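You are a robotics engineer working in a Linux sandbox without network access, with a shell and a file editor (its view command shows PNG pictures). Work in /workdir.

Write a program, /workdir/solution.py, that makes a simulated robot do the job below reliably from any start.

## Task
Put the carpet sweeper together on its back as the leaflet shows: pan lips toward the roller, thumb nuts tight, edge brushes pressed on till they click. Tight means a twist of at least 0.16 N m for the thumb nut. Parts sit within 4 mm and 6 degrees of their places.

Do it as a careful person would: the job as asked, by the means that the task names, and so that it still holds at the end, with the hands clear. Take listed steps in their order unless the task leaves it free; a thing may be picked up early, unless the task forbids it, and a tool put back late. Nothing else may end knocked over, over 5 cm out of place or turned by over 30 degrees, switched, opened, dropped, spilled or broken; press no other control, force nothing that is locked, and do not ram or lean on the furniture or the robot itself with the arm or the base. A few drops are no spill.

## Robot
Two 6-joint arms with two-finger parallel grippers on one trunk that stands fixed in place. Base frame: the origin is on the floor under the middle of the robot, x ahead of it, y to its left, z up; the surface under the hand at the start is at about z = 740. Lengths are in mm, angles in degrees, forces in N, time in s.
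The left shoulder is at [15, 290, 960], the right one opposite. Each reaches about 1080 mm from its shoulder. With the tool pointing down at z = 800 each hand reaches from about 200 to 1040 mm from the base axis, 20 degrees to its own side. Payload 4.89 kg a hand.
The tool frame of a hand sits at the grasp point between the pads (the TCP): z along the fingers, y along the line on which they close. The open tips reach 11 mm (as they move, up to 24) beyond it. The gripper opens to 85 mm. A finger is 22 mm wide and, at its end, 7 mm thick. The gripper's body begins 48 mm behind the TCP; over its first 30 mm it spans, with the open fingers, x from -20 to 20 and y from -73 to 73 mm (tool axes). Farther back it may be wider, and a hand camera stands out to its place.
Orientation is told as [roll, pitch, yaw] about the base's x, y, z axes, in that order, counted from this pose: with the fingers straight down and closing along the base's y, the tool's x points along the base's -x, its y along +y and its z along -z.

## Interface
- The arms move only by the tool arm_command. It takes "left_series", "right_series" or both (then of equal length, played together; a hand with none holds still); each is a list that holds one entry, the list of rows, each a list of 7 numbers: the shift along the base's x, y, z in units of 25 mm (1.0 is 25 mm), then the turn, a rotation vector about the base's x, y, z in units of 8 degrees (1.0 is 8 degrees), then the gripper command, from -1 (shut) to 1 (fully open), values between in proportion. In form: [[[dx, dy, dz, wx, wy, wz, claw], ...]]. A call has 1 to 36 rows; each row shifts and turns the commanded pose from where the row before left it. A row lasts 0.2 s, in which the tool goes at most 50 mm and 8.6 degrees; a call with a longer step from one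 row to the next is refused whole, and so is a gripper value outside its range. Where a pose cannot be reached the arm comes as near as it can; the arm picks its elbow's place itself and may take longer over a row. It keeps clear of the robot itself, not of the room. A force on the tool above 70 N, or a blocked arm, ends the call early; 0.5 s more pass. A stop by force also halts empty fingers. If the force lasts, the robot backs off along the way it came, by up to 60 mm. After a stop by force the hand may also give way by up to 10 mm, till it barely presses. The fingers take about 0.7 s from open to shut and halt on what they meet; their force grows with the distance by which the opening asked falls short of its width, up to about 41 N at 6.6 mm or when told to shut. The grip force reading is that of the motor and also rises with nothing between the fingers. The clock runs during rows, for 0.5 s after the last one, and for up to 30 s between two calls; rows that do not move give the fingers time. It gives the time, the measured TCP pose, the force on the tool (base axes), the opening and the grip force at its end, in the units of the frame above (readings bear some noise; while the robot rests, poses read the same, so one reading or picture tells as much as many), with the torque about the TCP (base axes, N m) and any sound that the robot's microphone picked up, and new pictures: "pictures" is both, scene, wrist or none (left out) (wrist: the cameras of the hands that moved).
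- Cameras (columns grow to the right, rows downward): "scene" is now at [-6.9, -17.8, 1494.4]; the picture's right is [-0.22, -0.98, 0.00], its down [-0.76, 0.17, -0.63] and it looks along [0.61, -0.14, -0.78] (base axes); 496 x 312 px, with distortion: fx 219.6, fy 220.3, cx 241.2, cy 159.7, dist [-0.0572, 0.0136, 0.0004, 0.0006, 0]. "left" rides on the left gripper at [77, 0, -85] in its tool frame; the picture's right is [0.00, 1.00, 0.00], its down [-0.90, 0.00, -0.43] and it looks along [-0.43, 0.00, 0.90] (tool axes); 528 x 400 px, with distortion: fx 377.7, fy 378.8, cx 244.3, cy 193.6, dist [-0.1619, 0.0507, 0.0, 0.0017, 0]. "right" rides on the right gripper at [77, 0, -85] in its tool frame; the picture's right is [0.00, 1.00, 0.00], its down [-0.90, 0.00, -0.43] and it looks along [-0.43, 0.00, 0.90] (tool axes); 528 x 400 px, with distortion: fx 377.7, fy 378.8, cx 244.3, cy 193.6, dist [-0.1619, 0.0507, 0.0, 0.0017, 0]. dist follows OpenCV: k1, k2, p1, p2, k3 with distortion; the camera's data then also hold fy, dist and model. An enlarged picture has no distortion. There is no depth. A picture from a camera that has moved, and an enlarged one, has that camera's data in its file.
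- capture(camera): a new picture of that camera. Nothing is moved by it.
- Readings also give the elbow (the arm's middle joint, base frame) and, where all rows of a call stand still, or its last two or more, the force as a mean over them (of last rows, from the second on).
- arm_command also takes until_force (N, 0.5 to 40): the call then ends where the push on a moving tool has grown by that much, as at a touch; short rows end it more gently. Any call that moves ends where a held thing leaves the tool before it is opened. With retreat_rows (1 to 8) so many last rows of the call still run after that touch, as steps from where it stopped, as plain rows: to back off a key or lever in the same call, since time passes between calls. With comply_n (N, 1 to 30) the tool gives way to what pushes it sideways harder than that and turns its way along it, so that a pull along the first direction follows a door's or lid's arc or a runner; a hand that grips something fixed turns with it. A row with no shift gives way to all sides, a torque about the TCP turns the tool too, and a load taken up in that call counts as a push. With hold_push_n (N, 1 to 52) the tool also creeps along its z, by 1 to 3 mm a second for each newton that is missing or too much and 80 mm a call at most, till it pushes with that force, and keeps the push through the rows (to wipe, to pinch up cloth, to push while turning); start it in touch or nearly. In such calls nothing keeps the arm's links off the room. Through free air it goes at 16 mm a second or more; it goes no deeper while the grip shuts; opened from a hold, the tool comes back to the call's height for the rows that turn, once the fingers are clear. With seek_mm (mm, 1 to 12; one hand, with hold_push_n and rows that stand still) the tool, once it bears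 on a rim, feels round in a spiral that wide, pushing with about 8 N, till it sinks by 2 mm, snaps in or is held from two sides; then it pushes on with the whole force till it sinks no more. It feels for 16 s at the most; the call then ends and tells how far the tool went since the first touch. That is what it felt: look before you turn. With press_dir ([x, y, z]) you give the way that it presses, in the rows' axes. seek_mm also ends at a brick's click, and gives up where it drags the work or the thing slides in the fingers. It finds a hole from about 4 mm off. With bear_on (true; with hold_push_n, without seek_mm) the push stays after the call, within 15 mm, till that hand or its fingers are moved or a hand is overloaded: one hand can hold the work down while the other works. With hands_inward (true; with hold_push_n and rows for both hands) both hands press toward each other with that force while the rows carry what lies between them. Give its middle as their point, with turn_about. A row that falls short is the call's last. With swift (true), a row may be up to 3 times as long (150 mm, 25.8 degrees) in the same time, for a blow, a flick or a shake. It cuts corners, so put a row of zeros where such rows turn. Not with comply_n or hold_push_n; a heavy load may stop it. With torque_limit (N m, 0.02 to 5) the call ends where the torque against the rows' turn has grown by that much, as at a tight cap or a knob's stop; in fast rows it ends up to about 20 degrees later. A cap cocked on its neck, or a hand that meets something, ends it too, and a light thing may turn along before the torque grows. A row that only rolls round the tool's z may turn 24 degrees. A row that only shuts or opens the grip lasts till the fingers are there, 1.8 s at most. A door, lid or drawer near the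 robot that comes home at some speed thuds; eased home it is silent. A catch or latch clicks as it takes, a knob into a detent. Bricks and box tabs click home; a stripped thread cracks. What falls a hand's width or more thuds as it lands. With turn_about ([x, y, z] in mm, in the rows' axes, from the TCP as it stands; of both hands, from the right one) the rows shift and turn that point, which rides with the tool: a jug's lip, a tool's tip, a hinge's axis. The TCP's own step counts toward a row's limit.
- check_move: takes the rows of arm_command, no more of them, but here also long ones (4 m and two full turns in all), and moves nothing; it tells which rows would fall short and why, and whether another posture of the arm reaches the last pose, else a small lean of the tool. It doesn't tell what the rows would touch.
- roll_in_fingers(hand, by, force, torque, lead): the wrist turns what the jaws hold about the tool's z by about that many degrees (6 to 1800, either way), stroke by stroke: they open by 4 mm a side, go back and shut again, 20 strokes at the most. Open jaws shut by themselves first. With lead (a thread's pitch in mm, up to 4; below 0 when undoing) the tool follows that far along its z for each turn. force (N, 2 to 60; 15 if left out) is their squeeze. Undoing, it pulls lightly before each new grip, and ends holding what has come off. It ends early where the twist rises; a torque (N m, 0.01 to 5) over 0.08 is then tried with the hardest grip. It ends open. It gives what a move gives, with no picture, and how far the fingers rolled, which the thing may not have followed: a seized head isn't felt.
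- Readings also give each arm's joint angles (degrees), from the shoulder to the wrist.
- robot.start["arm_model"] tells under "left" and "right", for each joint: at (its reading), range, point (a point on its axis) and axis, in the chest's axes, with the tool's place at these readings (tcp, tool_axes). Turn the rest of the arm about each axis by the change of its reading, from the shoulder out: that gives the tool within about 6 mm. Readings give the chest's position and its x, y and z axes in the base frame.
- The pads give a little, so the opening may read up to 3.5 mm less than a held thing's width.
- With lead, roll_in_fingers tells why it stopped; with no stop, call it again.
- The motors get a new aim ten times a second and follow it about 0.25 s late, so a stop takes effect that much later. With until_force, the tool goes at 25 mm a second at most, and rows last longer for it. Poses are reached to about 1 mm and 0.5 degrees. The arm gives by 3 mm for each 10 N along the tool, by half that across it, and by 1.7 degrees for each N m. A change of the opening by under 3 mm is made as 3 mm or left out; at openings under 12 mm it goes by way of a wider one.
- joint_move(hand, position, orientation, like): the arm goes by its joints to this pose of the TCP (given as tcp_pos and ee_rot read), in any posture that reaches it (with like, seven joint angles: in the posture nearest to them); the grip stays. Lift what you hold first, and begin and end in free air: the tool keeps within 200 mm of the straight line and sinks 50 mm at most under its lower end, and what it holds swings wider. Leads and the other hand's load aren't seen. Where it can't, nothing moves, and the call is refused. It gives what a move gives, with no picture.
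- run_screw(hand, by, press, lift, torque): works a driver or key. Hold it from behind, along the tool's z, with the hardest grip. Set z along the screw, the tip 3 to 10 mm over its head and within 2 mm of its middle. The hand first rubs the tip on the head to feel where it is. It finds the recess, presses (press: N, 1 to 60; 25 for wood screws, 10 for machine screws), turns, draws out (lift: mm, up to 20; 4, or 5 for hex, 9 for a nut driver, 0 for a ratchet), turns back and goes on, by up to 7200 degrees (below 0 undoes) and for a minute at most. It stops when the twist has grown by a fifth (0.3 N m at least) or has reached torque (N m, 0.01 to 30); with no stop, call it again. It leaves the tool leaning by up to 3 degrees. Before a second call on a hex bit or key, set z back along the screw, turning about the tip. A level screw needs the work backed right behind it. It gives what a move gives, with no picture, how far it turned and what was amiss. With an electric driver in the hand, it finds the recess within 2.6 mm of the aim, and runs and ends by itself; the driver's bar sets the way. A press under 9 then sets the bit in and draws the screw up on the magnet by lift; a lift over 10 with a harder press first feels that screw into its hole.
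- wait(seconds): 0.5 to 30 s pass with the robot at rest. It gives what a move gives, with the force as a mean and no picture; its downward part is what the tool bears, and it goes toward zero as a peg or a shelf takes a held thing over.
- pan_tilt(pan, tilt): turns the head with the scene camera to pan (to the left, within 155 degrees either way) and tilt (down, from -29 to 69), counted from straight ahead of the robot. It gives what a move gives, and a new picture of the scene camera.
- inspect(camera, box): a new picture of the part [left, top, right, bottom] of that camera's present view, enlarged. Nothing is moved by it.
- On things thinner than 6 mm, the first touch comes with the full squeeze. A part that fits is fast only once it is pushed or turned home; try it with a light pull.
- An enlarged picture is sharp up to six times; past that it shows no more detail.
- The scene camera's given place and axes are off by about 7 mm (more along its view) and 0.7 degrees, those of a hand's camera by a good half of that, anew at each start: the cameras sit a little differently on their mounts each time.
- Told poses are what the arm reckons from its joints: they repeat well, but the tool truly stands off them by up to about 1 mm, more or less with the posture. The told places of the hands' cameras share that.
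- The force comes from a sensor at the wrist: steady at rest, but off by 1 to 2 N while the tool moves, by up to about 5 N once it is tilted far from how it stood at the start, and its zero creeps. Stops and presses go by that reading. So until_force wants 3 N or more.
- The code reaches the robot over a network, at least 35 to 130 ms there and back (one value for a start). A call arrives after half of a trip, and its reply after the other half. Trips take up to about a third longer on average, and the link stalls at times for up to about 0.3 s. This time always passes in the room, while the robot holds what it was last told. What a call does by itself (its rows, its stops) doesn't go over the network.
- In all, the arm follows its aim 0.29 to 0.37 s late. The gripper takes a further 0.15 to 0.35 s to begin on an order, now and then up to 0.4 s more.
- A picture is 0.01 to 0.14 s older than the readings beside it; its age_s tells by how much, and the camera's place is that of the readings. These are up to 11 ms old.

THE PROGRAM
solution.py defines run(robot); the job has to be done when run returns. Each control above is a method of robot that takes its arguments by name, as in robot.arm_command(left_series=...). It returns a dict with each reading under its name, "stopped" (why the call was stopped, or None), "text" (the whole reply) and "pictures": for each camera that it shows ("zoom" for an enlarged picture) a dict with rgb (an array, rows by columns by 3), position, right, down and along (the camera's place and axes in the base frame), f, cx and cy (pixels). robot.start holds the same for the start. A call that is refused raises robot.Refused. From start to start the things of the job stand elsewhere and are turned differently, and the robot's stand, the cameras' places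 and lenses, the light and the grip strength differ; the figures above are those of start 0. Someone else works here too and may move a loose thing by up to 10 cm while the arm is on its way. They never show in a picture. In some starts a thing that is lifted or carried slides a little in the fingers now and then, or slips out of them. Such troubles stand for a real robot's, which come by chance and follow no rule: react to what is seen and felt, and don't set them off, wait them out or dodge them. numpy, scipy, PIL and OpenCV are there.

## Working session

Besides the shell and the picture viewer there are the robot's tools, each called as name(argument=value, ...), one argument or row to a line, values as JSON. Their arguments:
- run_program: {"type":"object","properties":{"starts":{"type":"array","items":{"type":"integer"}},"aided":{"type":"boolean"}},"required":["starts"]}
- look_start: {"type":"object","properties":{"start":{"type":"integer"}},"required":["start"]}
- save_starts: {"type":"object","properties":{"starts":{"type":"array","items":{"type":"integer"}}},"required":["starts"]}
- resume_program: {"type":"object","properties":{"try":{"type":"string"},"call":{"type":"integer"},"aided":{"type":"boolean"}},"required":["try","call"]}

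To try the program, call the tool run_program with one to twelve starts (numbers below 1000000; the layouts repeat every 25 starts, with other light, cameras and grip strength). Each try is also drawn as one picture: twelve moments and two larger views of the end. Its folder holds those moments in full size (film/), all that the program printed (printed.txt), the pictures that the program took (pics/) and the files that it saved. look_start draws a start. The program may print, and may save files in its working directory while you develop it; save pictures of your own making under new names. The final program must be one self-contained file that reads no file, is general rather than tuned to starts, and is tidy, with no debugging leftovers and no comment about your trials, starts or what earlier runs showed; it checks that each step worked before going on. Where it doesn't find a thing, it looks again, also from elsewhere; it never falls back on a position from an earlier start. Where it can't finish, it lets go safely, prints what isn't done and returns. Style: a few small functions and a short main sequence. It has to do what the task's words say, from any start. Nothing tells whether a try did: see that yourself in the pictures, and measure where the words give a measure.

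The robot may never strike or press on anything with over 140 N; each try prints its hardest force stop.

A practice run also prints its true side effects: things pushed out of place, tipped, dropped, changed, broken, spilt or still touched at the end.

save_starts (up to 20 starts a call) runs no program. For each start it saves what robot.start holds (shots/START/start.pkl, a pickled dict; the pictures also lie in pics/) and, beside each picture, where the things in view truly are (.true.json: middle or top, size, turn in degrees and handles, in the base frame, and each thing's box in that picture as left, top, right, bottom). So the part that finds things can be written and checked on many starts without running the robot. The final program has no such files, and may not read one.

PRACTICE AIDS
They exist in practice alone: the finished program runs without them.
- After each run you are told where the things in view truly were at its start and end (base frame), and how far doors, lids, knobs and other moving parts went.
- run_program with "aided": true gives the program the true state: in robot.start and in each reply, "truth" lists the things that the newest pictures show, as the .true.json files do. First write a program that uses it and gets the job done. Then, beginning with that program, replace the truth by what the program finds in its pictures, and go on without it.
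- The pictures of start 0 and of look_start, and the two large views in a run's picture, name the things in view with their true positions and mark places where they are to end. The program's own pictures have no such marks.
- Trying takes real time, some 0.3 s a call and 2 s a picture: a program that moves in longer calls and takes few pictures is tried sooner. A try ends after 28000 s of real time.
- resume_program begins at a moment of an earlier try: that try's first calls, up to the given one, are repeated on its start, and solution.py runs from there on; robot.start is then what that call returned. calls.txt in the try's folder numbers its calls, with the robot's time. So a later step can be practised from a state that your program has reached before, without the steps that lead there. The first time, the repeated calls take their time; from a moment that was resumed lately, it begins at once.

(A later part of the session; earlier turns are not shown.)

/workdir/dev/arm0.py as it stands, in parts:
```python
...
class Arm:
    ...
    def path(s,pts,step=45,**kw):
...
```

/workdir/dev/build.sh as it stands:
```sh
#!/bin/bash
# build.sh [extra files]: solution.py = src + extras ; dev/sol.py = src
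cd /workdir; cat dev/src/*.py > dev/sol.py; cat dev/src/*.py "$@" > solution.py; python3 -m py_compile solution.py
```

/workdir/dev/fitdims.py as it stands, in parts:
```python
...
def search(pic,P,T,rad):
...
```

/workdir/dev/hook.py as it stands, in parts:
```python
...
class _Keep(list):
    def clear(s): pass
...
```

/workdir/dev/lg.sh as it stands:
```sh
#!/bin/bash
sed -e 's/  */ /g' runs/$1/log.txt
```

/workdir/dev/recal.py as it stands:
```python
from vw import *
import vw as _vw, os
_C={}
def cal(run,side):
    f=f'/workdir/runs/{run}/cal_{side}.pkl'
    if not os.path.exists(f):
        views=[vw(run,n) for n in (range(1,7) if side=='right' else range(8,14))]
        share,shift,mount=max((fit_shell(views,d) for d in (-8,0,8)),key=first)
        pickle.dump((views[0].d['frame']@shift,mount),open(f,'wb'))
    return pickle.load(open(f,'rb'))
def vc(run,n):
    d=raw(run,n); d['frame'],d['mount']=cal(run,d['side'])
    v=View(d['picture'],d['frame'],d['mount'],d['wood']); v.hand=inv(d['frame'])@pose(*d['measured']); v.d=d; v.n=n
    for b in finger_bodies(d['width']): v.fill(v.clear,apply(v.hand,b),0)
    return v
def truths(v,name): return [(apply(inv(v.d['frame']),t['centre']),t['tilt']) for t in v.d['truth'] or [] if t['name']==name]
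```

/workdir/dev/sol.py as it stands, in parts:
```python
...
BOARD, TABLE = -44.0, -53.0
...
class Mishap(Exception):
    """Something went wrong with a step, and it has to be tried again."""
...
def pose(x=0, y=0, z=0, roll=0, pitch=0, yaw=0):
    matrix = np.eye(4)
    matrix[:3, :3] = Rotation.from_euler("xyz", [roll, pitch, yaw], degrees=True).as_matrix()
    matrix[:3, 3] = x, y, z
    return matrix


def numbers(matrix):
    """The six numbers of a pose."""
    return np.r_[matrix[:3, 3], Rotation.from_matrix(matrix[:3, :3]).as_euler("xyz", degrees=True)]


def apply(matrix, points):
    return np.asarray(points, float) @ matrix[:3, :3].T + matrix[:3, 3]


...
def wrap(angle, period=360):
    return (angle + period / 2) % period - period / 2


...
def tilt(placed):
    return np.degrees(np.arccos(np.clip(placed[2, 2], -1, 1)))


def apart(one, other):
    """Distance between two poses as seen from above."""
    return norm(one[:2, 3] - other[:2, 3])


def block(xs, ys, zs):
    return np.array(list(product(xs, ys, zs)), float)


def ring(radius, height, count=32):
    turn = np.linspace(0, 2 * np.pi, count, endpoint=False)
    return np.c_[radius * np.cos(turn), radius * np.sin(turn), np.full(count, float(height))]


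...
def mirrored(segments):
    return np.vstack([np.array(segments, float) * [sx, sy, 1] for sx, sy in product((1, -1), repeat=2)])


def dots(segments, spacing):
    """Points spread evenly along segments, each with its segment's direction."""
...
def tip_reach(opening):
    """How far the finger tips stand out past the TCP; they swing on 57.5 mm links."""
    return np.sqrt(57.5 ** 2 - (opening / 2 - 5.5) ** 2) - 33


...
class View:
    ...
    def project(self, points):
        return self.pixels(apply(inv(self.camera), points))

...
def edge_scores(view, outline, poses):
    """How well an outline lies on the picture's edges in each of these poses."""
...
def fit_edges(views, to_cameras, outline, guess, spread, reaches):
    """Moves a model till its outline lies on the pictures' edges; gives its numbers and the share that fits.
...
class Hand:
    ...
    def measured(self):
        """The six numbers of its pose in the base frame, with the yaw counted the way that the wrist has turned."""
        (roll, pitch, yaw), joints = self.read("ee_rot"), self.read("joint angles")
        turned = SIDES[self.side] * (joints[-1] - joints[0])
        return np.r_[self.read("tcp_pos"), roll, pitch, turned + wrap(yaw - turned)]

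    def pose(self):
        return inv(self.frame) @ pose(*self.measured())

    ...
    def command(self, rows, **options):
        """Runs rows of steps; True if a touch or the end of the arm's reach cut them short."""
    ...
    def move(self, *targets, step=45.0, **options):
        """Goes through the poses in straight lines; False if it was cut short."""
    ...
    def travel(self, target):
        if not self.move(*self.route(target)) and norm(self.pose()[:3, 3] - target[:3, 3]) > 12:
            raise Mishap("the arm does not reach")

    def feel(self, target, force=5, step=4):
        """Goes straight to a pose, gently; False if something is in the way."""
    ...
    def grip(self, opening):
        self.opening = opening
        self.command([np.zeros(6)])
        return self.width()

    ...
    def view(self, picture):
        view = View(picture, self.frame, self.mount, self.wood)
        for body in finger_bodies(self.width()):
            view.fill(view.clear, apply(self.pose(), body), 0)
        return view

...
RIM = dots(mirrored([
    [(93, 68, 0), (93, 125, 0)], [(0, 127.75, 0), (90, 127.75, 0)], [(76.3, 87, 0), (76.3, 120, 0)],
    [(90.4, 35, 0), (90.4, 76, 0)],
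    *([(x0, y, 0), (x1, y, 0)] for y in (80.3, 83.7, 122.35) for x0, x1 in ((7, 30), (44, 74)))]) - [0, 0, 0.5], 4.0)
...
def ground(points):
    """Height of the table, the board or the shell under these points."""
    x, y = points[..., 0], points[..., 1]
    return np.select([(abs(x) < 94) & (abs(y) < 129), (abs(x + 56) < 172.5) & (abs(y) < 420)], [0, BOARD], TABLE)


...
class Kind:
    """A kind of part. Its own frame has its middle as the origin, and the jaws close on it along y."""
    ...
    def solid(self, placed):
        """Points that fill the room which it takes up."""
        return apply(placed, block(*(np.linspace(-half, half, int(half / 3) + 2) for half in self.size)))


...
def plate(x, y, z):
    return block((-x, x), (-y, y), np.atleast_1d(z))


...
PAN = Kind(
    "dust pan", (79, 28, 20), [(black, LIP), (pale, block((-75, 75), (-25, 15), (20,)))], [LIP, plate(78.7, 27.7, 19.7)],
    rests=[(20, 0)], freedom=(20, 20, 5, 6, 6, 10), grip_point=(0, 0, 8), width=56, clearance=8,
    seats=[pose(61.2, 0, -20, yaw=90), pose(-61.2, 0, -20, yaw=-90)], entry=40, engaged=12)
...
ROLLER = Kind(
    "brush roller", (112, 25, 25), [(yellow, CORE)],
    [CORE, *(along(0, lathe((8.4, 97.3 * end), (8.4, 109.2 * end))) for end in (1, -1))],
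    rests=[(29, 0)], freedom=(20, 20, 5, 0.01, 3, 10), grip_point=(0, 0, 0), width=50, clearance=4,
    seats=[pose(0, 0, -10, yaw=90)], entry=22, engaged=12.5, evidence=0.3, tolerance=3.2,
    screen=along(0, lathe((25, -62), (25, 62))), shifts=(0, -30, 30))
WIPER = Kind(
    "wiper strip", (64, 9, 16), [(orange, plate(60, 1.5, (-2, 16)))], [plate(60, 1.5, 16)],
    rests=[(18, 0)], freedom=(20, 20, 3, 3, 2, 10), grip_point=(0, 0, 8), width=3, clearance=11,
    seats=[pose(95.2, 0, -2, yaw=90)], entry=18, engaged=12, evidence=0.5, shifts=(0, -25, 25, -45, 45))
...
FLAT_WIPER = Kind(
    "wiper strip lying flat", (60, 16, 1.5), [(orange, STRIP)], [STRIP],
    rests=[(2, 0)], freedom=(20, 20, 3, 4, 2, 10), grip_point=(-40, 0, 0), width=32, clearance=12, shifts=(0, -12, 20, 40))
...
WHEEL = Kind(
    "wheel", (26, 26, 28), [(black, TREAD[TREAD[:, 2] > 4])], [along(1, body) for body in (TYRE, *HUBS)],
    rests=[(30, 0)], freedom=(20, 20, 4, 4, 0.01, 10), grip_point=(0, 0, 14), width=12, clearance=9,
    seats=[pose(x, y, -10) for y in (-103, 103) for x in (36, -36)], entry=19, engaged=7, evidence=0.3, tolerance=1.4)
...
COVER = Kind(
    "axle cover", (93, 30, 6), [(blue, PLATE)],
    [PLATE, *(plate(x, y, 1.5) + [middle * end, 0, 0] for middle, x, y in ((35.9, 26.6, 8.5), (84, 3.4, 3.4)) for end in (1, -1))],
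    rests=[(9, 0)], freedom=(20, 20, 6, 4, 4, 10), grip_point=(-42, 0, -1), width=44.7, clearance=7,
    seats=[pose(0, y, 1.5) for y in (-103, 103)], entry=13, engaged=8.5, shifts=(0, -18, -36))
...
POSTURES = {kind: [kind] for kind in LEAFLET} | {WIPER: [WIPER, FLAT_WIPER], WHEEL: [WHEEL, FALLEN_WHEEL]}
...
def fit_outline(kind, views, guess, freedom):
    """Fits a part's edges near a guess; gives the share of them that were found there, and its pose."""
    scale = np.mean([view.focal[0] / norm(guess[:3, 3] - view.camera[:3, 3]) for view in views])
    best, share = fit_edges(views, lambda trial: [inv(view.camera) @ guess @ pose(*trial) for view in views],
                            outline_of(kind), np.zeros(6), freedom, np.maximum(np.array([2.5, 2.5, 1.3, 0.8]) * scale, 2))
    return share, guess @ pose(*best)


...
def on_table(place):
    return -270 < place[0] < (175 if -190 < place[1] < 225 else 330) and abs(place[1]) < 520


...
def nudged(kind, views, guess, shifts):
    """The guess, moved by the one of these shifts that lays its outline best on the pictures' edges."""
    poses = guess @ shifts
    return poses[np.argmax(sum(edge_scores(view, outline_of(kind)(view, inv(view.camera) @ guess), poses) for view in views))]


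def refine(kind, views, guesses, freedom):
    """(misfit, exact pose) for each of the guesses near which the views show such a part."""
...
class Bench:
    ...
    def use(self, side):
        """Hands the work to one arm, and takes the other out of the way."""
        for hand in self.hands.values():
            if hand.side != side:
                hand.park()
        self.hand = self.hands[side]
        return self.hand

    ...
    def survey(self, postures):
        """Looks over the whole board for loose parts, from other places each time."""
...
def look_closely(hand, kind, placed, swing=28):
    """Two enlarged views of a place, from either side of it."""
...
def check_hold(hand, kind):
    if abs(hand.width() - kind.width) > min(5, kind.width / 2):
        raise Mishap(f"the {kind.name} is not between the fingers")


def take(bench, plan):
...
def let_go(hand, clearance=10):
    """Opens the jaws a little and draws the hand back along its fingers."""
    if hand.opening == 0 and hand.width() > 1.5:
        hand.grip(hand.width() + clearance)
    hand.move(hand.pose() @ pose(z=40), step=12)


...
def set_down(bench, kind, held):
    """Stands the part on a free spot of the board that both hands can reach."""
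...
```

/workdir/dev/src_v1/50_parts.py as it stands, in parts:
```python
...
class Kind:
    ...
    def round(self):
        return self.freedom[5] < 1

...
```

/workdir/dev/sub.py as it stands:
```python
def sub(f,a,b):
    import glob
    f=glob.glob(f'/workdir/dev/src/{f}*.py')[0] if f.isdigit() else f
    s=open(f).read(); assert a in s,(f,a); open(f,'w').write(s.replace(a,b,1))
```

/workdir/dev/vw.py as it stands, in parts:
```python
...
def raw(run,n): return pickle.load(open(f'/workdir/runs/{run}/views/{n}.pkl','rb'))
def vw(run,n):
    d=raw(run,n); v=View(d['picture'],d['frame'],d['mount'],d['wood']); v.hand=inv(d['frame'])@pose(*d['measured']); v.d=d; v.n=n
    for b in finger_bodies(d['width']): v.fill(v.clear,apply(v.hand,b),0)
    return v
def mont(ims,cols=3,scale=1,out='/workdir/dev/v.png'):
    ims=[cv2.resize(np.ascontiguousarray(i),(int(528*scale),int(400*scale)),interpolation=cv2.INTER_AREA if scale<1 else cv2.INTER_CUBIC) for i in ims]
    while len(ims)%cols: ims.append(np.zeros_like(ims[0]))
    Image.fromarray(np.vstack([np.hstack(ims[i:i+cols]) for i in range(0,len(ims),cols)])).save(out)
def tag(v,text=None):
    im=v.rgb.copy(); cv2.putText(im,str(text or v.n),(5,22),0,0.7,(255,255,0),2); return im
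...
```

View /workdir/dev/v2.png

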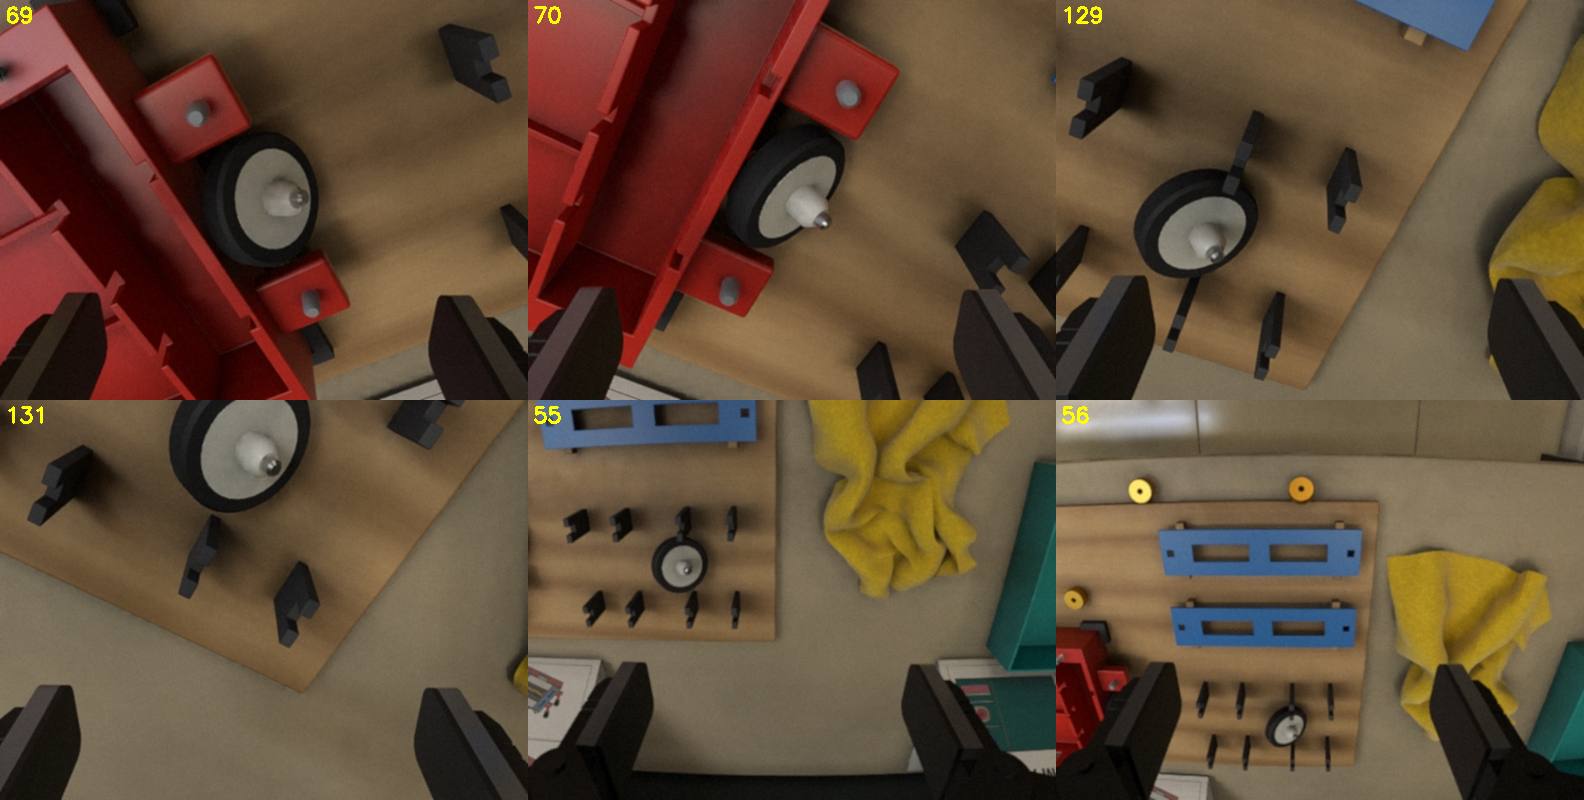

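```bash
cd /workdir; dev/lg.sh 019_start15 | grep -v -e refine -e '\* . touch' -e 'AIM' -e '> ()' | cut -c1-200 | grep -B34 -m1 "FAILED"; echo; grep -h -A14 "OFFSET" runs/019_*/log.txt | grep -e OFFSET -e ease_home -e insert -e seen_at | sed -e 's/  */ /g' | cut -c1-120; echo; grep -h "heard: snap" runs/019_*/log.txt | sed -e 's/  */ /g' | cut -c1-120
```

```text
963/505 in_hand v136 [0 0 0 0 0 0] 
970/511 insert True [0.2 0.2 2.1]
979/517 seen_at v138 [-43.4 -148 3.4 -0.6 1.4 59.8] err[-0.8 0.1 -0.6] tilt0
987/520 touch -0.84
989/521 * l [0.8 115.5 26.2 0 -0.1 0] w 0.00 F [-4.8 3.8 21.2]
999/525 * r [-42.7 -148.6 20.6 -0.1 0 89.9] w 28.20 F [-3.2 -1.4 19.2]
1000/526 * r [-42.7 -148.5 20.4 -0.3 0 89.9] w 28.20 F [-3.6 -2 28.6]
1002/527 * r heard: snap [-43 -148.6 19.2 -0.3 0 90] w 28.20 F [-9.9 -1.8 37.5]
1008/530 * l [1.1 115.3 26.4 0 0 0] w 0.00 F [-0.3 0.8 2.5]
1009/531 press_on None
1009/531 DONE edge brush [-44 -148 1.5]
1019/536 examine right v140 edge brush [-1.3 -62.3 13.1] -> ([10.6 -51.4 -25.1 1.8 6.2 174.8]) 
1040/549 survey v146 edge brush [-8 -57 5]t129 [-25 -37 8]t112 [-1 -33 4]t115 [-30 -65 13]t16 [13 -49 -28]t95
1052/554 examine right v148 edge brush [-8.4 -57.3 5] -> ([10.8 -51.7 -25.3 2.7 5.9 174.5]) 
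1058/558 examine right v150 edge brush [-24.8 -37.1 8.5] -> ([10.9 -52.4 -24.6 0.3 11.6 142.9]) 
1062/562 examine right v152 edge brush [-0.8 -32.7 4.2] -> ([11.8 -51.7 -25.8 -2.6 13.5 153.7]) 
1067/566 examine right v154 edge brush [-30 -64.9 12.7] -> ([10.2 -51.7 -24.5 1 5.2 152.2]) 
1072/570 examine right v156 edge brush [12.6 -49.1 -27.7] -> ([10.8 -50.2 -25.5 -6 -5.4 79.5]) 
1094/583 survey v162 edge brush [-4 -44 12]t156 [-20 -24 9]t112 [3 -71 11]t147
1104/588 examine right v164 edge brush [-4.3 -44.4 11.9] -> ([12.3 -51.5 -26.2 -4 -12.2 7.4]) 
1109/592 examine right v166 edge brush [-19.8 -24.4 9.4] -> ([16.1 -52.5 -24.9 -18.5 32.4 137.9]) 
1114/596 examine right v168 edge brush [3.4 -71.1 10.6] -> ([10.5 -51.4 -24.9 -2.1 -5.6 1.7]) 
1135/609 survey v174 edge brush [2 -39 12]t155 [7 -66 13]t163 [-15 -63 13]t142
1146/614 examine right v176 edge brush [1.6 -38.5 11.6] -> ([12.2 -51.5 -26 -5.4 -13.5 10.7]) 
1158/619 examine left v178 edge brush [6.6 -66.4 13.1] -> ([10 -51.7 -24.7 -4.5 -4 0.8]) 
1170/624 examine right v180 edge brush [-15.1 -62.5 13] -> ([10.6 -51.4 -25.1 -4.5 -4.4 12.1]) 
1192/637 survey v186 edge brush [6 -51 12]t175 [-9 -32 7]t116 [-7 -71 7]t122
1204/642 examine right v188 edge brush [6.3 -51 11.8] -> ([15.2 -50.7 -27.8 -9.5 -22.4 26.8]) 
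1209/646 examine right v190 edge brush [-8.7 -32.5 6.6] -> ([12.6 -52.1 -26.5 -5.5 -13.8 4.3]) 
1214/650 examine right v192 edge brush [-7.1 -71.4 7.1] -> ([10.7 -51.5 -26 -2.7 -4.7 6.1]) 
1234/663 survey v198 edge brush [2 -60 0]t136 [-8 -30 5]t122 [-21 -58 7]t117
1244/668 examine right v200 edge brush [1.5 -60 0.1] -> ([11.9 -51.1 -26.7 -9.6 -0.4 83.6]) 
1249/672 examine right v202 edge brush [-8.1 -30.4 5.4] -> ([13.8 -52.3 -27.3 -19.5 6.5 93.7]) 
1254/676 examine right v204 edge brush [-21.5 -58 7.1] -> ([10.8 -52 -24.9 -8.8 -4.4 38.3]) 
1254/676 FAILED no edge brush was found that the hands can take

538/304 OFFSET on purpose [0 -2]
552/314 ease_home None
552/314 insert True [0.2 0.4 -0.5]
560/320 seen_at v98 [95 -1.3 -2.3 2.7 0 89.9] err[-0.6 -0.7 -1.1] tilt2
114/53 OFFSET on purpose [0 -1.8]
111/52 OFFSET on purpose [0 -2.2]
128/64 ease_home None
128/64 insert True [0.4 2.1 1.4]
136/70 seen_at v24 [96.1 -0.6 -3.1 -2.6 0 90.1] err[0.8 1.3 -1.4] tilt0
109/52 OFFSET on purpose [0 1.9]
112/54 insert True [-0.1 -0.1 -0.5]
120/60 seen_at v24 [95.3 -1.8 -3.4 -1.1 -0.6 90.2] err[-0.2 -2 -2.6] tilt0
105/52 OFFSET on purpose [0 2]

464/228 * r heard: snap [44.8 -147.9 19.3 -0.6 0.3 90.4] w 28.10 F [-9.2 -0.3 19]
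691/344 * l heard: snap [44.1 147.6 18.2 0.7 0.1 -90] w 28.10 F [-8.9 5.4 26]
904/457 * r heard: snap [-43.1 -147.6 19.8 -0.6 -0.5 90] w 28.10 F [-8.5 -2.1 33.9]
1119/569 * l heard: snap [-43 147.6 21 0 0.2 -90.2] w 28.10 F [-8.7 4.4 25.7]
461/241 * r heard: snap [44.7 -149.3 17.9 -0.3 -0.2 89.8] w 27.50 F [-2.8 -2 26.8]
674/353 * l heard: snap [44.1 147.6 19 0.1 -0.2 -89.9] w 28.50 F [-6.1 1.4 27.8]
1002/527 * r heard: snap [-43 -148.6 19.2 -0.3 0 90] w 28.20 F [-9.9 -1.8 37.5]
429/233 * r heard: snap [44.9 -148.2 18.3 -0.3 -0.1 89.8] w 28.50 F [-9.7 -1.9 36]
674/362 * l heard: snap [44.4 148.4 18.6 0.7 0.1 -90.2] w 28.10 F [-10.2 5.7 35.4]
872/472 * r heard: snap [-43.5 -148.7 18 -0.2 -0.5 90.1] w 28.50 F [-5.2 -2.1 28]
1108/598 * l heard: snap [-43.6 148.5 18.7 0.3 -0.1 -90.2] w 27.40 F [-1.6 1.8 27.5]
```

```bash
cd /workdir
python3 - <<'E'
import glob,re
for f in sorted(glob.glob('runs/01[4-9]_*/log.txt')):
    last=None;n=0;d=0
    for l in open(f):
        if ' plan ' in l: last=l
        if 'took' in l: n+=1
        if 'left the tool' in l and '*' in l:
            d+=1; m=re.search(r'Plan\(([^)]*)\)',last or ''); print(f[5:-8],re.sub(' +',' ',l.strip())[:130].replace('the held thing left the tool',''),'<<',(m.group(1)[:70] if m else (last or '')[:90].strip()))
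E
ls -d runs/01[4-9]_* | wc -l; cat runs/01[4-9]_*/log.txt | grep -c took
```

```text
014_start25 225/119 * stopped in row 4 (right hand):  [-187.2 -300.2 46.7 0. -0.2 -90.1] w 0.00 F [ 0.2 -0.1 -0.9] << 
014_start27 109/61 * stopped in row 4 (right hand):  [ 168.6 -325.1 40.4 0.1 3.9 -18.5] w 30.00 F [-0.7 0.3 -0.2] << 
014_start27 278/152 * stopped in row 4 (right hand):  [-185.1 -302. 47.3 0. -0.3 -90. ] w 0.00 F [-0.3 0.7 0. ] << 
014_start27 513/296 * stopped in row 5 (left hand):  [-148.1 295. 89.4 -0.2 0.1 -69.1] w 16.00 F [-1. -0.4 -0.4] << 
014_start36 182/104 * stopped in row 4 (right hand):  [-103.7 -297.3 47.7 0.3 -0.1 -89.9] w 38.30 F [-0.3 -0.1 -0. << 
014_start36 252/145 * stopped in row 4 (right hand):  [-186.1 -300. 46.3 0. -0.2 -89.9] w 0.00 F [-0.6 0. -0.7] << 
014_start36 528/317 * stopped in row 4 (left hand):  [-182.4 352.1 29.7 0.3 -0.1 -90.1] w 32.70 F [ 0. 0.4 -0.5] << 
014_start36 807/485 * heard: thud | stopped in row 7 (left hand):  [-202.6 157.5 91.3 0.2 7. -0.6] w 0.00 F [ 0.7  << 
014_start4 129/72 * stopped in row 4 (right hand):  [ 170.9 -298.2 41.3 0.8 3.6 -19.4] w 44.60 F [-0.3 0.4 -1.1] << 
016_start1 219/115 * r  [-122.6 -231.5 89.3 0 -0.3 -90.1] w 0.00 F [-0.2 -0.3 0] << 1,right,wiper strip,part[-186.8 -300.4 -26.1 0 0 90.1],grasp[0 0 28.4 
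016_start9 165/91 * r  [-107.8 -294.6 48.4 0 0.2 90] w 30.80 F [0.5 -0.1 -0.3] << 4,right,brush roller,part[-106 -294.5 -13.8 0 0 90],grasp[0 0 17.1 0 0
018_start18 396/216 * l  [-101.5 351.7 31.7 0.4 -0.2 -89.9] w 26.40 F [0.2 0.4 0.2] << 11,left,axle cover,part[-101.3 309.8 -32 0 0 90],grasp[42 0 17 0 0 180
018_start18 1102/362 * l heard: thud |  [-202.7 166.9 90.7 -0.3 35.5 73.7] w 0.00 F [-0.4 -0.7 2.4] << 227,left,thumb nut,part[-240.7 179.2 -42.3 0 89.9 172.6],grasp[-19.3 0
018_start18 1431/463 * r heard: thud |  [-80.5 -15.1 90.3 -0.6 0.4 30.5] w 0.00 F [-0.8 -0.2 0.8] << -0,right,edge brush,part[-142 -97.8 -30.8 0 0 0],grasp[0 0 13 0 0 0],s
019_start0 834/455 * r  [-137.7 -198.9 -14.5 -0.1 -23.9 -64.9] w 0.00 F [-0.5 -1.5 2.2] << 697,right,wiper strip lying flat,part[-111.9 -253.9 -42.6 0 0 114.8],g
019_start0 836/457 * r  [-141.8 -190.3 6.2 -0.1 -23.9 -64.9] w 0.00 F [-0.4 -2.2 -0.1] << 697,right,wiper strip lying flat,part[-111.9 -253.9 -42.6 0 0 114.8],g
019_start0 877/481 * r  [-128.8 -248.7 5.8 5.1 12 -61.7] w 0.00 F [0.5 0.1 0] << 723,right,wiper strip lying flat,part[-119.6 -256.9 -42.5 -5 0 117.1],
019_start1 464/226 * r  [-187.6 140.3 90.2 0.1 -0.1 -0.1] w 0.00 F [-0.4 0.7 -0.7] << -6,right,thumb nut,part[-201 151.3 -37.4 0 0 0],grasp[0 0 20.7 0 0 0],
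019_start1 944/398 * r  [11.1 170.8 31.5 0 -12.1 -60.1] w 0.00 F [-0.4 -0.5 -1] << 61,right,thumb nut,part[13.8 164.6 -38 0 0 0],grasp[-3.8 6.6 21.5 0 -1
40
518
```

```bash
cd /workdir; dev/lg.sh 016_start1 | grep -v -e refine | cut -c1-200 | grep -A16 -m1 "left the tool"; cat > dev/t15.py <<'E'
from vw import *
from recal import truths
ims=[]
def box(im,v,c,col):
    for a in c:
        for b in c:
            if (abs(a-b)>1e-6).sum()==1:
                p,q=v.project(np.array([a,b])); cv2.line(im,tuple(int(round(x)) for x in p),tuple(int(round(x)) for x in q),col,1)
for run,n in (('019_start0',91),('019_start0',92),('019_start19',129),('019_start19',131),('019_start16',29),('019_start16',30)):
    v=vw(run,n); im=tag(v)
    box(im,v,block((-187-8,-187+8),(-299-66,-299+66),(-44,-28)),(255,0,255))
    for y in (-1,1): box(im,v,block((-107-12,-107+12),(-294+y*82-2,-294+y*82+2),(-44,-10)),(255,0,255))
    for x,y,s in product((72.5,-12.5),(261,361),(1,-1)): box(im,v,block((x-12,x+12),(y+s*20-2,y+s*20+2),(-44,-10)),(255,0,255))
    for x,s in product((-103,-183),(1,-1)): box(im,v,block((x-26,x+26),(311+s*72-4,311+s*72+4),(-44,-34)),(255,0,255))
    ims.append(im)
mont(ims)
E
cd dev; python3 t15.py
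```

```text
219/115 * r the held thing left the tool [-122.6 -231.5 89.3 0 -0.3 -90.1] w 0.00 F [-0.2 -0.3 0]
219/115 MISHAP stopped in row 4 (right hand): the held thing left the tool; right [-122.6 -231.5 89.3 0 -0.3 -90.1] w 0.00
244/130 survey v46 wiper strip [-186 -300 -27]t11
244/130 survey v46 wiper strip lying flat
255/135 examine right v48 wiper strip [-186.2 -300.5 -27.4] -> ([-183.6 -300.6 -25.7 7.5 -0.3 90],[-183.6 -300.6 -25.7 -82.5 -0.3 90]) err[1.7 -0.2 0.4] tilt11
255/135 plan Plan(219,right,wiper strip,part[-183.6 -300.6 -25.7 7.5 -0.3 90],grasp[-25 0 28.4 0 0 180],seat[95.2 0 -2 0 0 90])
262/138 took wiper strip w 2.80
267/140 in_hand v48 [0 0 0 0 0 0] 
271/142 * r touch [94.9 -25.5 25.7 0 -0.1 -90] w 2.80 F [0.1 0 1.2]
271/142 insert True [-0.3 -0.6 -0.7]
278/148 seen_at v50 [94.7 -0.1 -1.3 1.9 -0.3 90] err[-0.1 0.6 0.9] tilt0
278/148 DONE wiper strip [95.2 0 -2]
278/148 NEGATIVE?
286/152 examine right v52 wheel [-130.1 -244.6 -12.7] -> () 
293/156 examine right v54 wheel [-12.3 260.2 -14.8] -> ([-12.2 260.1 -12.8 0.1 0 -180]) err[0.7 -0.1 0.4] tilt11
293/156 plan Plan(-4,right,wheel,part[-12.2 260.1 -12.8 0 0 -180],grasp[0 0 34.5 0 0 180],seat[36 -103 -10 0 0 -180])
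300/159 took wheel w 12.10
```

View /workdir/dev/v.png

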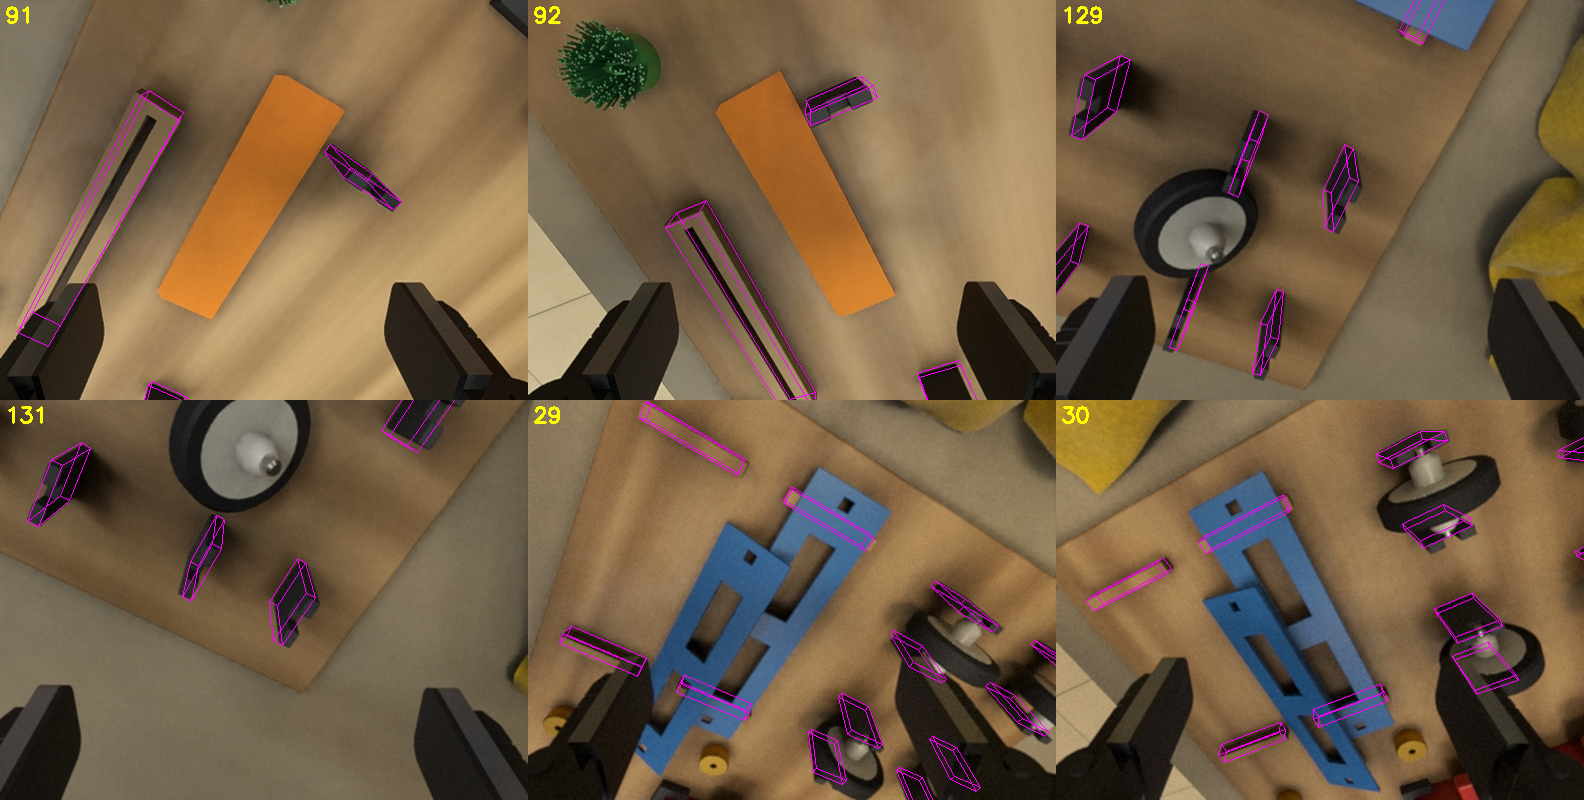

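```bash
cd /workdir/dev; cp -r src src_v4; python3 - <<'E'
from sub import sub
sub('10','BOARD, TABLE = -44.0, -53.0','PAN_FLOOR, BOARD, TABLE = -38.0, -44.0, -53.0')
sub('30','''            self.aim = self.aim + 0.3 * np.clip(self.measured() - self.aim, -2, 2)
''','''            error = self.measured() - self.aim
            self.aim = self.aim + np.where(abs(error) > 3, error, 0.3 * error)
''')
sub('40','''    """Height of the table, the board or the shell under these points."""
    x, y = points[..., 0], points[..., 1]
    return np.select([(abs(x) < 94) & (abs(y) < 129), (abs(x + 56) < 172.5) & (abs(y) < 420)], [0, BOARD], TABLE)
''','''    """Height of a pan's floor, the shell, the board or the table under these points."""
    x, y = points[..., 0], abs(points[..., 1])
    over = [(abs(abs(x) - 65) < 21.5) & (y < 76.5), (abs(x) < 94) & (y < 129), (abs(x + 56) < 172.5) & (y < 420)]
    return np.select(over, [PAN_FLOOR, 0, BOARD], TABLE)
''')
sub('50','product(kind.rests, (0, BOARD, TABLE))','product(kind.rests, (0, PAN_FLOOR, BOARD, TABLE))')
sub('50','''    shifts: tuple = (0,)    # how far along x from the grip point it may be taken
''','''    shifts: tuple = (0,)    # how far along x from the grip point it may be taken
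    holder: np.ndarray = None   # points of the holder that it leaves behind
''')
sub('50','''shifts=(0, -30, 30))''','''shifts=(0, -30, 30), holder=block((-82, 82), np.r_[-12:13:6], np.r_[-28:9:6]))''')
sub('50','''shifts=(0, -25, 25, -45, 45))''','''shifts=(0, -25, 25, -45, 45),
    holder=block(np.r_[-66:67:6], (-8, 0, 8), (-18, -10, -2)))''')
sub('50','''engaged=7, evidence=0.3, tolerance=1.4)''','''engaged=7, evidence=0.3, tolerance=1.4,
    holder=block(np.r_[-12:13:6], (-20, 20), np.r_[-28:9:6]))''')
sub('50','''shifts=(0, -18, -36))''','''shifts=(0, -18, -36),
    holder=block((-72, 72), np.r_[-27:28:6], (-10, -2)))''')
sub('50','rests=[(19.5, 36), (26, 90)]','rests=[(22, 0), (19.5, 36), (26, 90)]')
sub('50','''LEAFLET = (PAN''','''OUTER_RIM = plate(93, 127.75, -0.5)
SHELL = Kind(
    "shell", (93, 161, 1), [(red, OUTER_RIM)], [OUTER_RIM, *(plate(14, 16.5, -13) + ear for ear in plate(44, 144.5, 0))],
    rests=[], freedom=(20, 20, 0.5, 0.01, 0.01, 10), grip_point=(0, 0, 0), width=0, clearance=0)
LEAFLET = (PAN''')
sub('60','''FIXTURES = [block(np.linspace(-99, 99, 34), np.linspace(-129, 129, 44), np.linspace(BOARD, 0, 8)),
''','''BULK = block(np.linspace(-99, 99, 34), np.linspace(-129, 129, 44), np.linspace(BOARD, 0, 8))
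FIXTURES = [BULK[ground(BULK) != PAN_FLOOR],
''')
sub('60','''        self.obstacles = list(FIXTURES)
''','''        self.obstacles, self.misses = list(FIXTURES), []
''')
sub('60','''        return placed if tilt(placed) > 2.5 else pose''','''        return placed if tilt(placed) > (9 if kind is FLAT_WIPER else 2.5) else pose''')
sub('80','''        raise Mishap("something is in the fingers' way")
    hand.grip(0)
''','''        raise Mishap("something is in the fingers' way")
    if kind is FLAT_WIPER and not hand.feel(pose(z=-9) @ target):
        hand.move(hand.pose() @ pose(z=tip_reach(kind.width) - tip_reach(hand.opening)))
    hand.grip(0)
''')
sub('80','''def bring(bench, plan, seat):
    """Picks the part up and puts it in its seat (True), or down where it can be gripped better (False)."""
    hand = bench.use(plan.hand.side)
    take(bench, plan)
    hand.move(pose(z=45) @ hand.pose(), step=12)
    check_hold(hand, plan.kind)
    if plan.kind in (ROLLER, WIPER, WHEEL, COVER):
        bench.obstacles.append(plan.kind.solid(plan.part))
''','''def drag_out(bench, kind, part):
    """Sets the shut finger tips on a part that they cannot get round, and slides it toward free room."""
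    hand, clutter = bench.hand, bench.clutter(but=part)

    def room(way):
        points = np.vstack([kind.solid(part) + way * share for share in (0.3, 0.6, 1)])
        return np.minimum(clutter.query(points)[0], 25).mean() * on_table(part[:3, 3] + 1.7 * way)

    way = max(ring(60, 0, 16), key=room)
    hand.opening = 0
    hand.travel(pose(*part[:2, 3], kind.solid(part)[:, 2].max() + 60))
    hand.feel(pose(*part[:2, 3], TABLE))
    hand.move(pose(z=-1.5) @ hand.pose())
    hand.move(pose(*way[:2], -1.5) @ hand.pose(), step=4, until_force=9)
    bench.misses.clear()
    raise Mishap(f"the {kind.name} had to be moved first")


def pick_up(bench, plan):
    hand = bench.use(plan.hand.side)
    if plan.grasp is None or sum(apart(missed, plan.part) < 25 for missed in bench.misses) > 1:
        drag_out(bench, plan.kind, plan.part)
    bench.misses.append(plan.part)
    take(bench, plan)
    bench.misses.pop()
    if plan.kind.holder is not None and abs(wrap(numbers(plan.part)[5], 90)) < 3:
        bench.obstacles.append(apply(plan.part, plan.kind.holder))
    hand.move(pose(z=45) @ hand.pose(), step=12)
    check_hold(hand, plan.kind)


def bring(bench, plan, seat):
    """Picks the part up and puts it in its seat (True), or down where it can be gripped better (False)."""
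    pick_up(bench, plan)
''')
sub('80','''    set_down(bench, kind, held)
    return False
''','''    set_down(bench, kind, held)
    if plan.seat is not None:
        raise Mishap(f"the {kind.name} does not go into its seat")
    return False
''')
sub('80','''            hand.command([np.zeros(6)] * 5, hold_push_n=force)
    let_go(hand)
''','''            hand.command([np.zeros(6)] * 5, hold_push_n=force)
    ease_off(hand)
''')
sub('80','''def press(hand, lowest):''','''def ease_off(hand):
    hand.command([np.zeros(6)] * 3, hold_push_n=2)
    let_go(hand)


def press(hand, lowest):''')
sub('80','''    holder.command([np.zeros(6)] * 3, hold_push_n=2)
    let_go(holder)
''','''    ease_off(holder)
''')
sub('80','''    bench.obstacles.append(kind.solid(seat))
''','''    if kind is not PAN:
        bench.obstacles.append(kind.solid(seat))
''')
sub('70','''            if best.cost < np.inf:
''','''            if best.cost < np.inf or round_ > 1:
''')
E
./build.sh; grep -h -A12 "DROPPED on purpose wiper" ../runs/019_start11/log.txt | grep -v refine | sed -e 's/  */ /g' | cut -c1-190; cat recal.py
```

```text
495/279 DROPPED on purpose wiper strip 5.38
495/279 MISHAP test drop right [-182.9 -295.7 89.4 0.2 0.1 -90.1] w 0.00
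518/294 survey v94 wiper strip [-183 -288 -47]t3
518/294 survey v94 wiper strip lying flat
526/298 examine left v96 wiper strip [-183 -288.3 -47.1] -> ([-183.7 -295.3 -16.7 -0.4 -0.2 90.1],[-183.7 -295.3 -16.7 89.6 -0.2 90.1]) err[-0.8 -0.2 -1.5] tilt0
526/298 plan Plan(141,left,wiper strip,part[-183.7 -295.3 -16.7 0 0 90.1],grasp[8.3 0 26.6 0 -24 180],seat[95.2 0 -2 0 0 90])
533/302 took wiper strip w 2.70
538/304 in_hand v96 [0 0 0 0 0 0] 
538/304 OFFSET on purpose [0 -2]
541/306 * l touch [95.4 6 36.9 0.1 -23.9 -90] w 2.70 F [1.5 1.6 -0.9]
542/307 * l touch [95.4 6.2 36.4 0.1 -24.2 -90.1] w 2.70 F [1.3 1.4 -1.1]
from vw import *
import vw as _vw, os
_C={}
def cal(run,side):
    f=f'/workdir/runs/{run}/cal_{side}.pkl'
    if not os.path.exists(f):
        views=[vw(run,n) for n in (range(1,7) if side=='right' else range(8,14))]
        share,shift,mount=max((fit_shell(views,d) for d in (-8,0,8)),key=first)
        pickle.dump((views[0].d['frame']@shift,mount),open(f,'wb'))
    return pickle.load(open(f,'rb'))
def vc(run,n):
    d=raw(run,n); d['frame'],d['mount']=cal(run,d['side'])
    v=View(d['picture'],d['frame'],d['mount'],d['wood']); v.hand=inv(d['frame'])@pose(*d['measured']); v.d=d; v.n=n
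    for b in finger_bodies(d['width']): v.fill(v.clear,apply(v.hand,b),0)
    return v
def truths(v,name): return [(apply(inv(v.d['frame']),t['centre']),t['tilt']) for t in v.d['truth'] or [] if t['name']==name]
```

```bash
cd /workdir/dev; python3 - <<'E'
from sub import sub
sub('40','''    shifts = np.array([pose(x, y, yaw=yaw) for x, y, yaw in product(range(-39, 40, 3), range(-39, 40, 3), (-2, 0, 2))])
''','')
sub('40','''pose(*-depth * view.camera[:3, 2]) @ shifts''','''pose(*-depth * view.camera[:3, 2]) @ SHELL_SHIFTS''')
sub('40',''' - [0, 0, 0.5], 4.0)
''',''' - [0, 0, 0.5], 4.0)
SHELL_SHIFTS = np.array([pose(x, y, yaw=yaw) for x, y, yaw in product(range(-39, 40, 3), range(-39, 40, 3), (-2, 0, 2))])
''')
sub('50','"shell", (93, 161, 1)','"shell", (161, 161, 1)')
sub('60','''def examine(bench''','''def follow_shell(bench):
    """Looks whether the board with the shell has been pushed, and moves the hands' frames along with it."""
    views = look_closely(bench.hand, SHELL, pose())
    for _, placed in refine(SHELL, views, [nudged(SHELL, views, pose(), SHELL_SHIFTS)], SHELL.freedom):
        shift = pose(*placed[:2, 3], yaw=numbers(placed)[5])
        if norm(apply(shift, OUTER_RIM) - OUTER_RIM, axis=1).max() > 1.5:
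            for hand in bench.hands.values():
                hand.frame = hand.frame @ shift


def examine(bench''')
sub('80','''            with suppress(Mishap):
                bench.survey(POSTURES[kind])
''','''            with suppress(Mishap):
                follow_shell(bench)
                bench.survey(POSTURES[kind])
''')
E
./build.sh; cat > t16.py <<'E'
from vw import *
import glob,os,time
ims=[]
for run in ('019_start16','018_start18','018_start9','019_start0','019_start13','016_start27'):
    ns=sorted(int(os.path.basename(f)[:-4]) for f in glob.glob(f'/workdir/runs/{run}/views/*.pkl'))
    good=[]
    for n in ns[14:]:
        d=raw(run,n); h=inv(d['frame'])@pose(*d['measured'])
        if h[2,3]>170 and abs(h[0,3]+50)<45 and abs(h[1,3])<60: good.append(n)
    for n in good[:1]+good[-2:]:
        v=vw(run,n); t=time.time(); g=nudged(SHELL,[v],pose(),SHELL_SHIFTS); s,p=fit_outline(SHELL,[v],g,SHELL.freedom)
        print(run,n,round(s,2),numbers(p),round(time.time()-t,1))
    ims.append(over(tag(v),v,SHELL,p,(0,255,255)))
mont(ims)
E
python3 t16.py
```

```text
019_start16 17 0.37 [-3.2 -0.   0.4  0.   0.  -0.1] 0.5
019_start16 180 0.42 [-7.5  1.8  0.4  0.   0.   0.7] 0.4
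019_start16 237 0.39 [-8.2  0.9 -0.8 -0.   0.   1.4] 0.4
018_start18 17 0.41 [-3.2 -0.1  0.4  0.   0.  -0. ] 0.5
018_start18 17 0.41 [-3.2 -0.1  0.4  0.   0.  -0. ] 0.4
018_start9 17 0.43 [-3.3 -0.1  0.2  0.  -0.  -0. ] 0.4
018_start9 205 0.44 [ 0.9 -0.2 -0.6  0.  -0.  -0.1] 0.4
018_start9 256 0.47 [ 0.6  0.4 -0.7 -0.  -0.  -0.2] 0.4
019_start0 17 0.44 [-3.3 -0.   0.3  0.   0.  -0.2] 0.4
019_start0 112 0.62 [ 0.1 -0.   0.1  0.   0.  -0. ] 0.4
019_start0 152 0.62 [ 3.9  2.2 -0.2  0.   0.   0.4] 0.4
019_start13 17 0.47 [-3.5  0.1  0.4  0.  -0.  -0.1] 0.4
019_start13 104 0.47 [ 0.9  0.5 -1.3 -0.  -0.   0. ] 0.4
019_start13 142 0.41 [ 1.  -0.6 -1.   0.  -0.  -0.2] 0.4
016_start27 17 0.44 [-3.4 -0.2  0.7  0.   0.  -0.1] 0.4
016_start27 17 0.44 [-3.4 -0.2  0.7  0.   0.  -0.1] 0.4
```

View /workdir/dev/v.png

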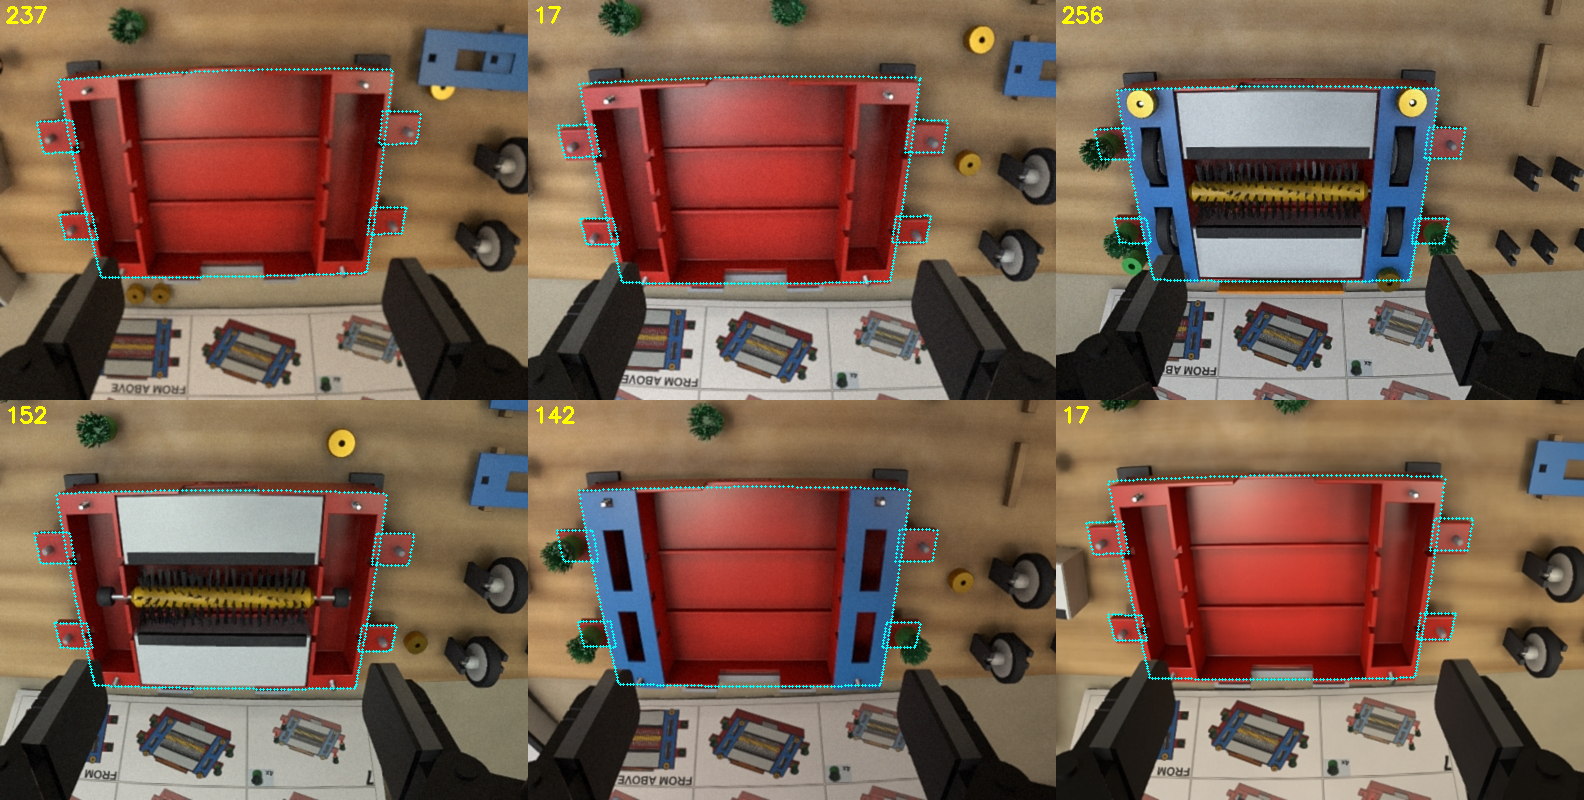

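```bash
cd /workdir/dev; cat > t16.py <<'E'
from vw import *
import glob,os,time
ims=[]
EARS=dots(mirrored([[(30,135,-13),(30,159,-13)],[(58,135,-13),(58,159,-13)],[(32,161,-13),(56,161,-13)]]),4.0)
BOTH=[np.vstack(p) for p in zip(RIM,EARS)]
for run in ('019_start16','018_start18','018_start9','019_start0','019_start13','019_start7','016_start27'):
    ns=sorted(int(os.path.basename(f)[:-4]) for f in glob.glob(f'/workdir/runs/{run}/views/*.pkl'))
    good=[]
    for n in ns[14:]:
        d=raw(run,n); h=inv(d['frame'])@pose(*d['measured'])
        if h[2,3]>170 and abs(h[0,3]+50)<55 and abs(h[1,3])<100: good.append(n)
    for n in good[:1]+good[1:][-2:]:
        views=[vw(run,n)]; o=[]
        for M in (RIM,BOTH):
            guess=SHELL_SHIFTS[sum(edge_scores(v,M,SHELL_SHIFTS) for v in views).argmax()]
            best,share=fit_edges(views,lambda t:[inv(v.camera)@guess@pose(*t) for v in views],lambda v,p:M,np.zeros(6),(20,20,.01,.01,.01,10),(4,3,2,2))
            o+=[round(share,2),numbers(guess@pose(*best))[[0,1,5]]]
        print(run,n,*o)
E
python3 t16.py
```

```text
019_start16 17 0.66 [ 0.2 -0.   0. ] 0.64 [ 0.2 -0.  -0. ]
019_start16 237 0.64 [-7.7  1.3  0.9] 0.61 [-7.6  1.3  0.9]
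019_start16 249 0.59 [-7.9  1.7  0.8] 0.59 [-7.9  1.7  0.8]
018_start18 17 0.7 [ 0.2 -0.1 -0. ] 0.7 [ 0.2 -0.1 -0.1]
018_start18 68 0.42 [ 0.1 -0.3  0.2] 0.38 [ 0.2 -0.4  0.1]
018_start9 17 0.73 [ 0.4 -0.1  0. ] 0.72 [ 0.4 -0.1  0. ]
018_start9 256 0.31 [ 1.9  0.1 -0.1] 0.29 [ 0.4  0.1 -0.1]
018_start9 266 0.3 [ 2.2 -1.3  0.2] 0.35 [ 1.9 -1.2  0.2]
019_start0 17 0.75 [ 0. -0. -0.] 0.75 [ 0.   0.  -0.1]
019_start0 152 0.67 [3.8 2.2 0.5] 0.64 [3.8 2.2 0.4]
019_start0 160 0.62 [4.3 2.  0.5] 0.58 [4.4 1.9 0.5]
019_start13 17 0.73 [ 0.   0.1 -0. ] 0.72 [ 0.   0.1 -0. ]
019_start13 104 0.31 [ 0.7 -0.   0.1] 0.37 [0.6 0.  0.1]
019_start13 142 0.34 [ 0.8 -0.5  0.1] 0.35 [ 0.8 -0.4 -0.1]
019_start7 17 0.72 [ 0.  -0.2  0. ] 0.73 [-0.  -0.1  0. ]
019_start7 90 0.24 [ 2.6 -0.2 -0.1] 0.33 [ 0.1 -0.3 -0.1]
019_start7 146 0.33 [ 0.2 -0.4  0.2] 0.33 [-0.1 -0.4  0. ]
016_start27 17 0.74 [ 0.1 -0.2  0. ] 0.76 [ 0.1 -0.2  0. ]
016_start27 33 0.67 [ 0.1 -0.  -0. ] 0.69 [ 0.1 -0.1 -0.1]
```

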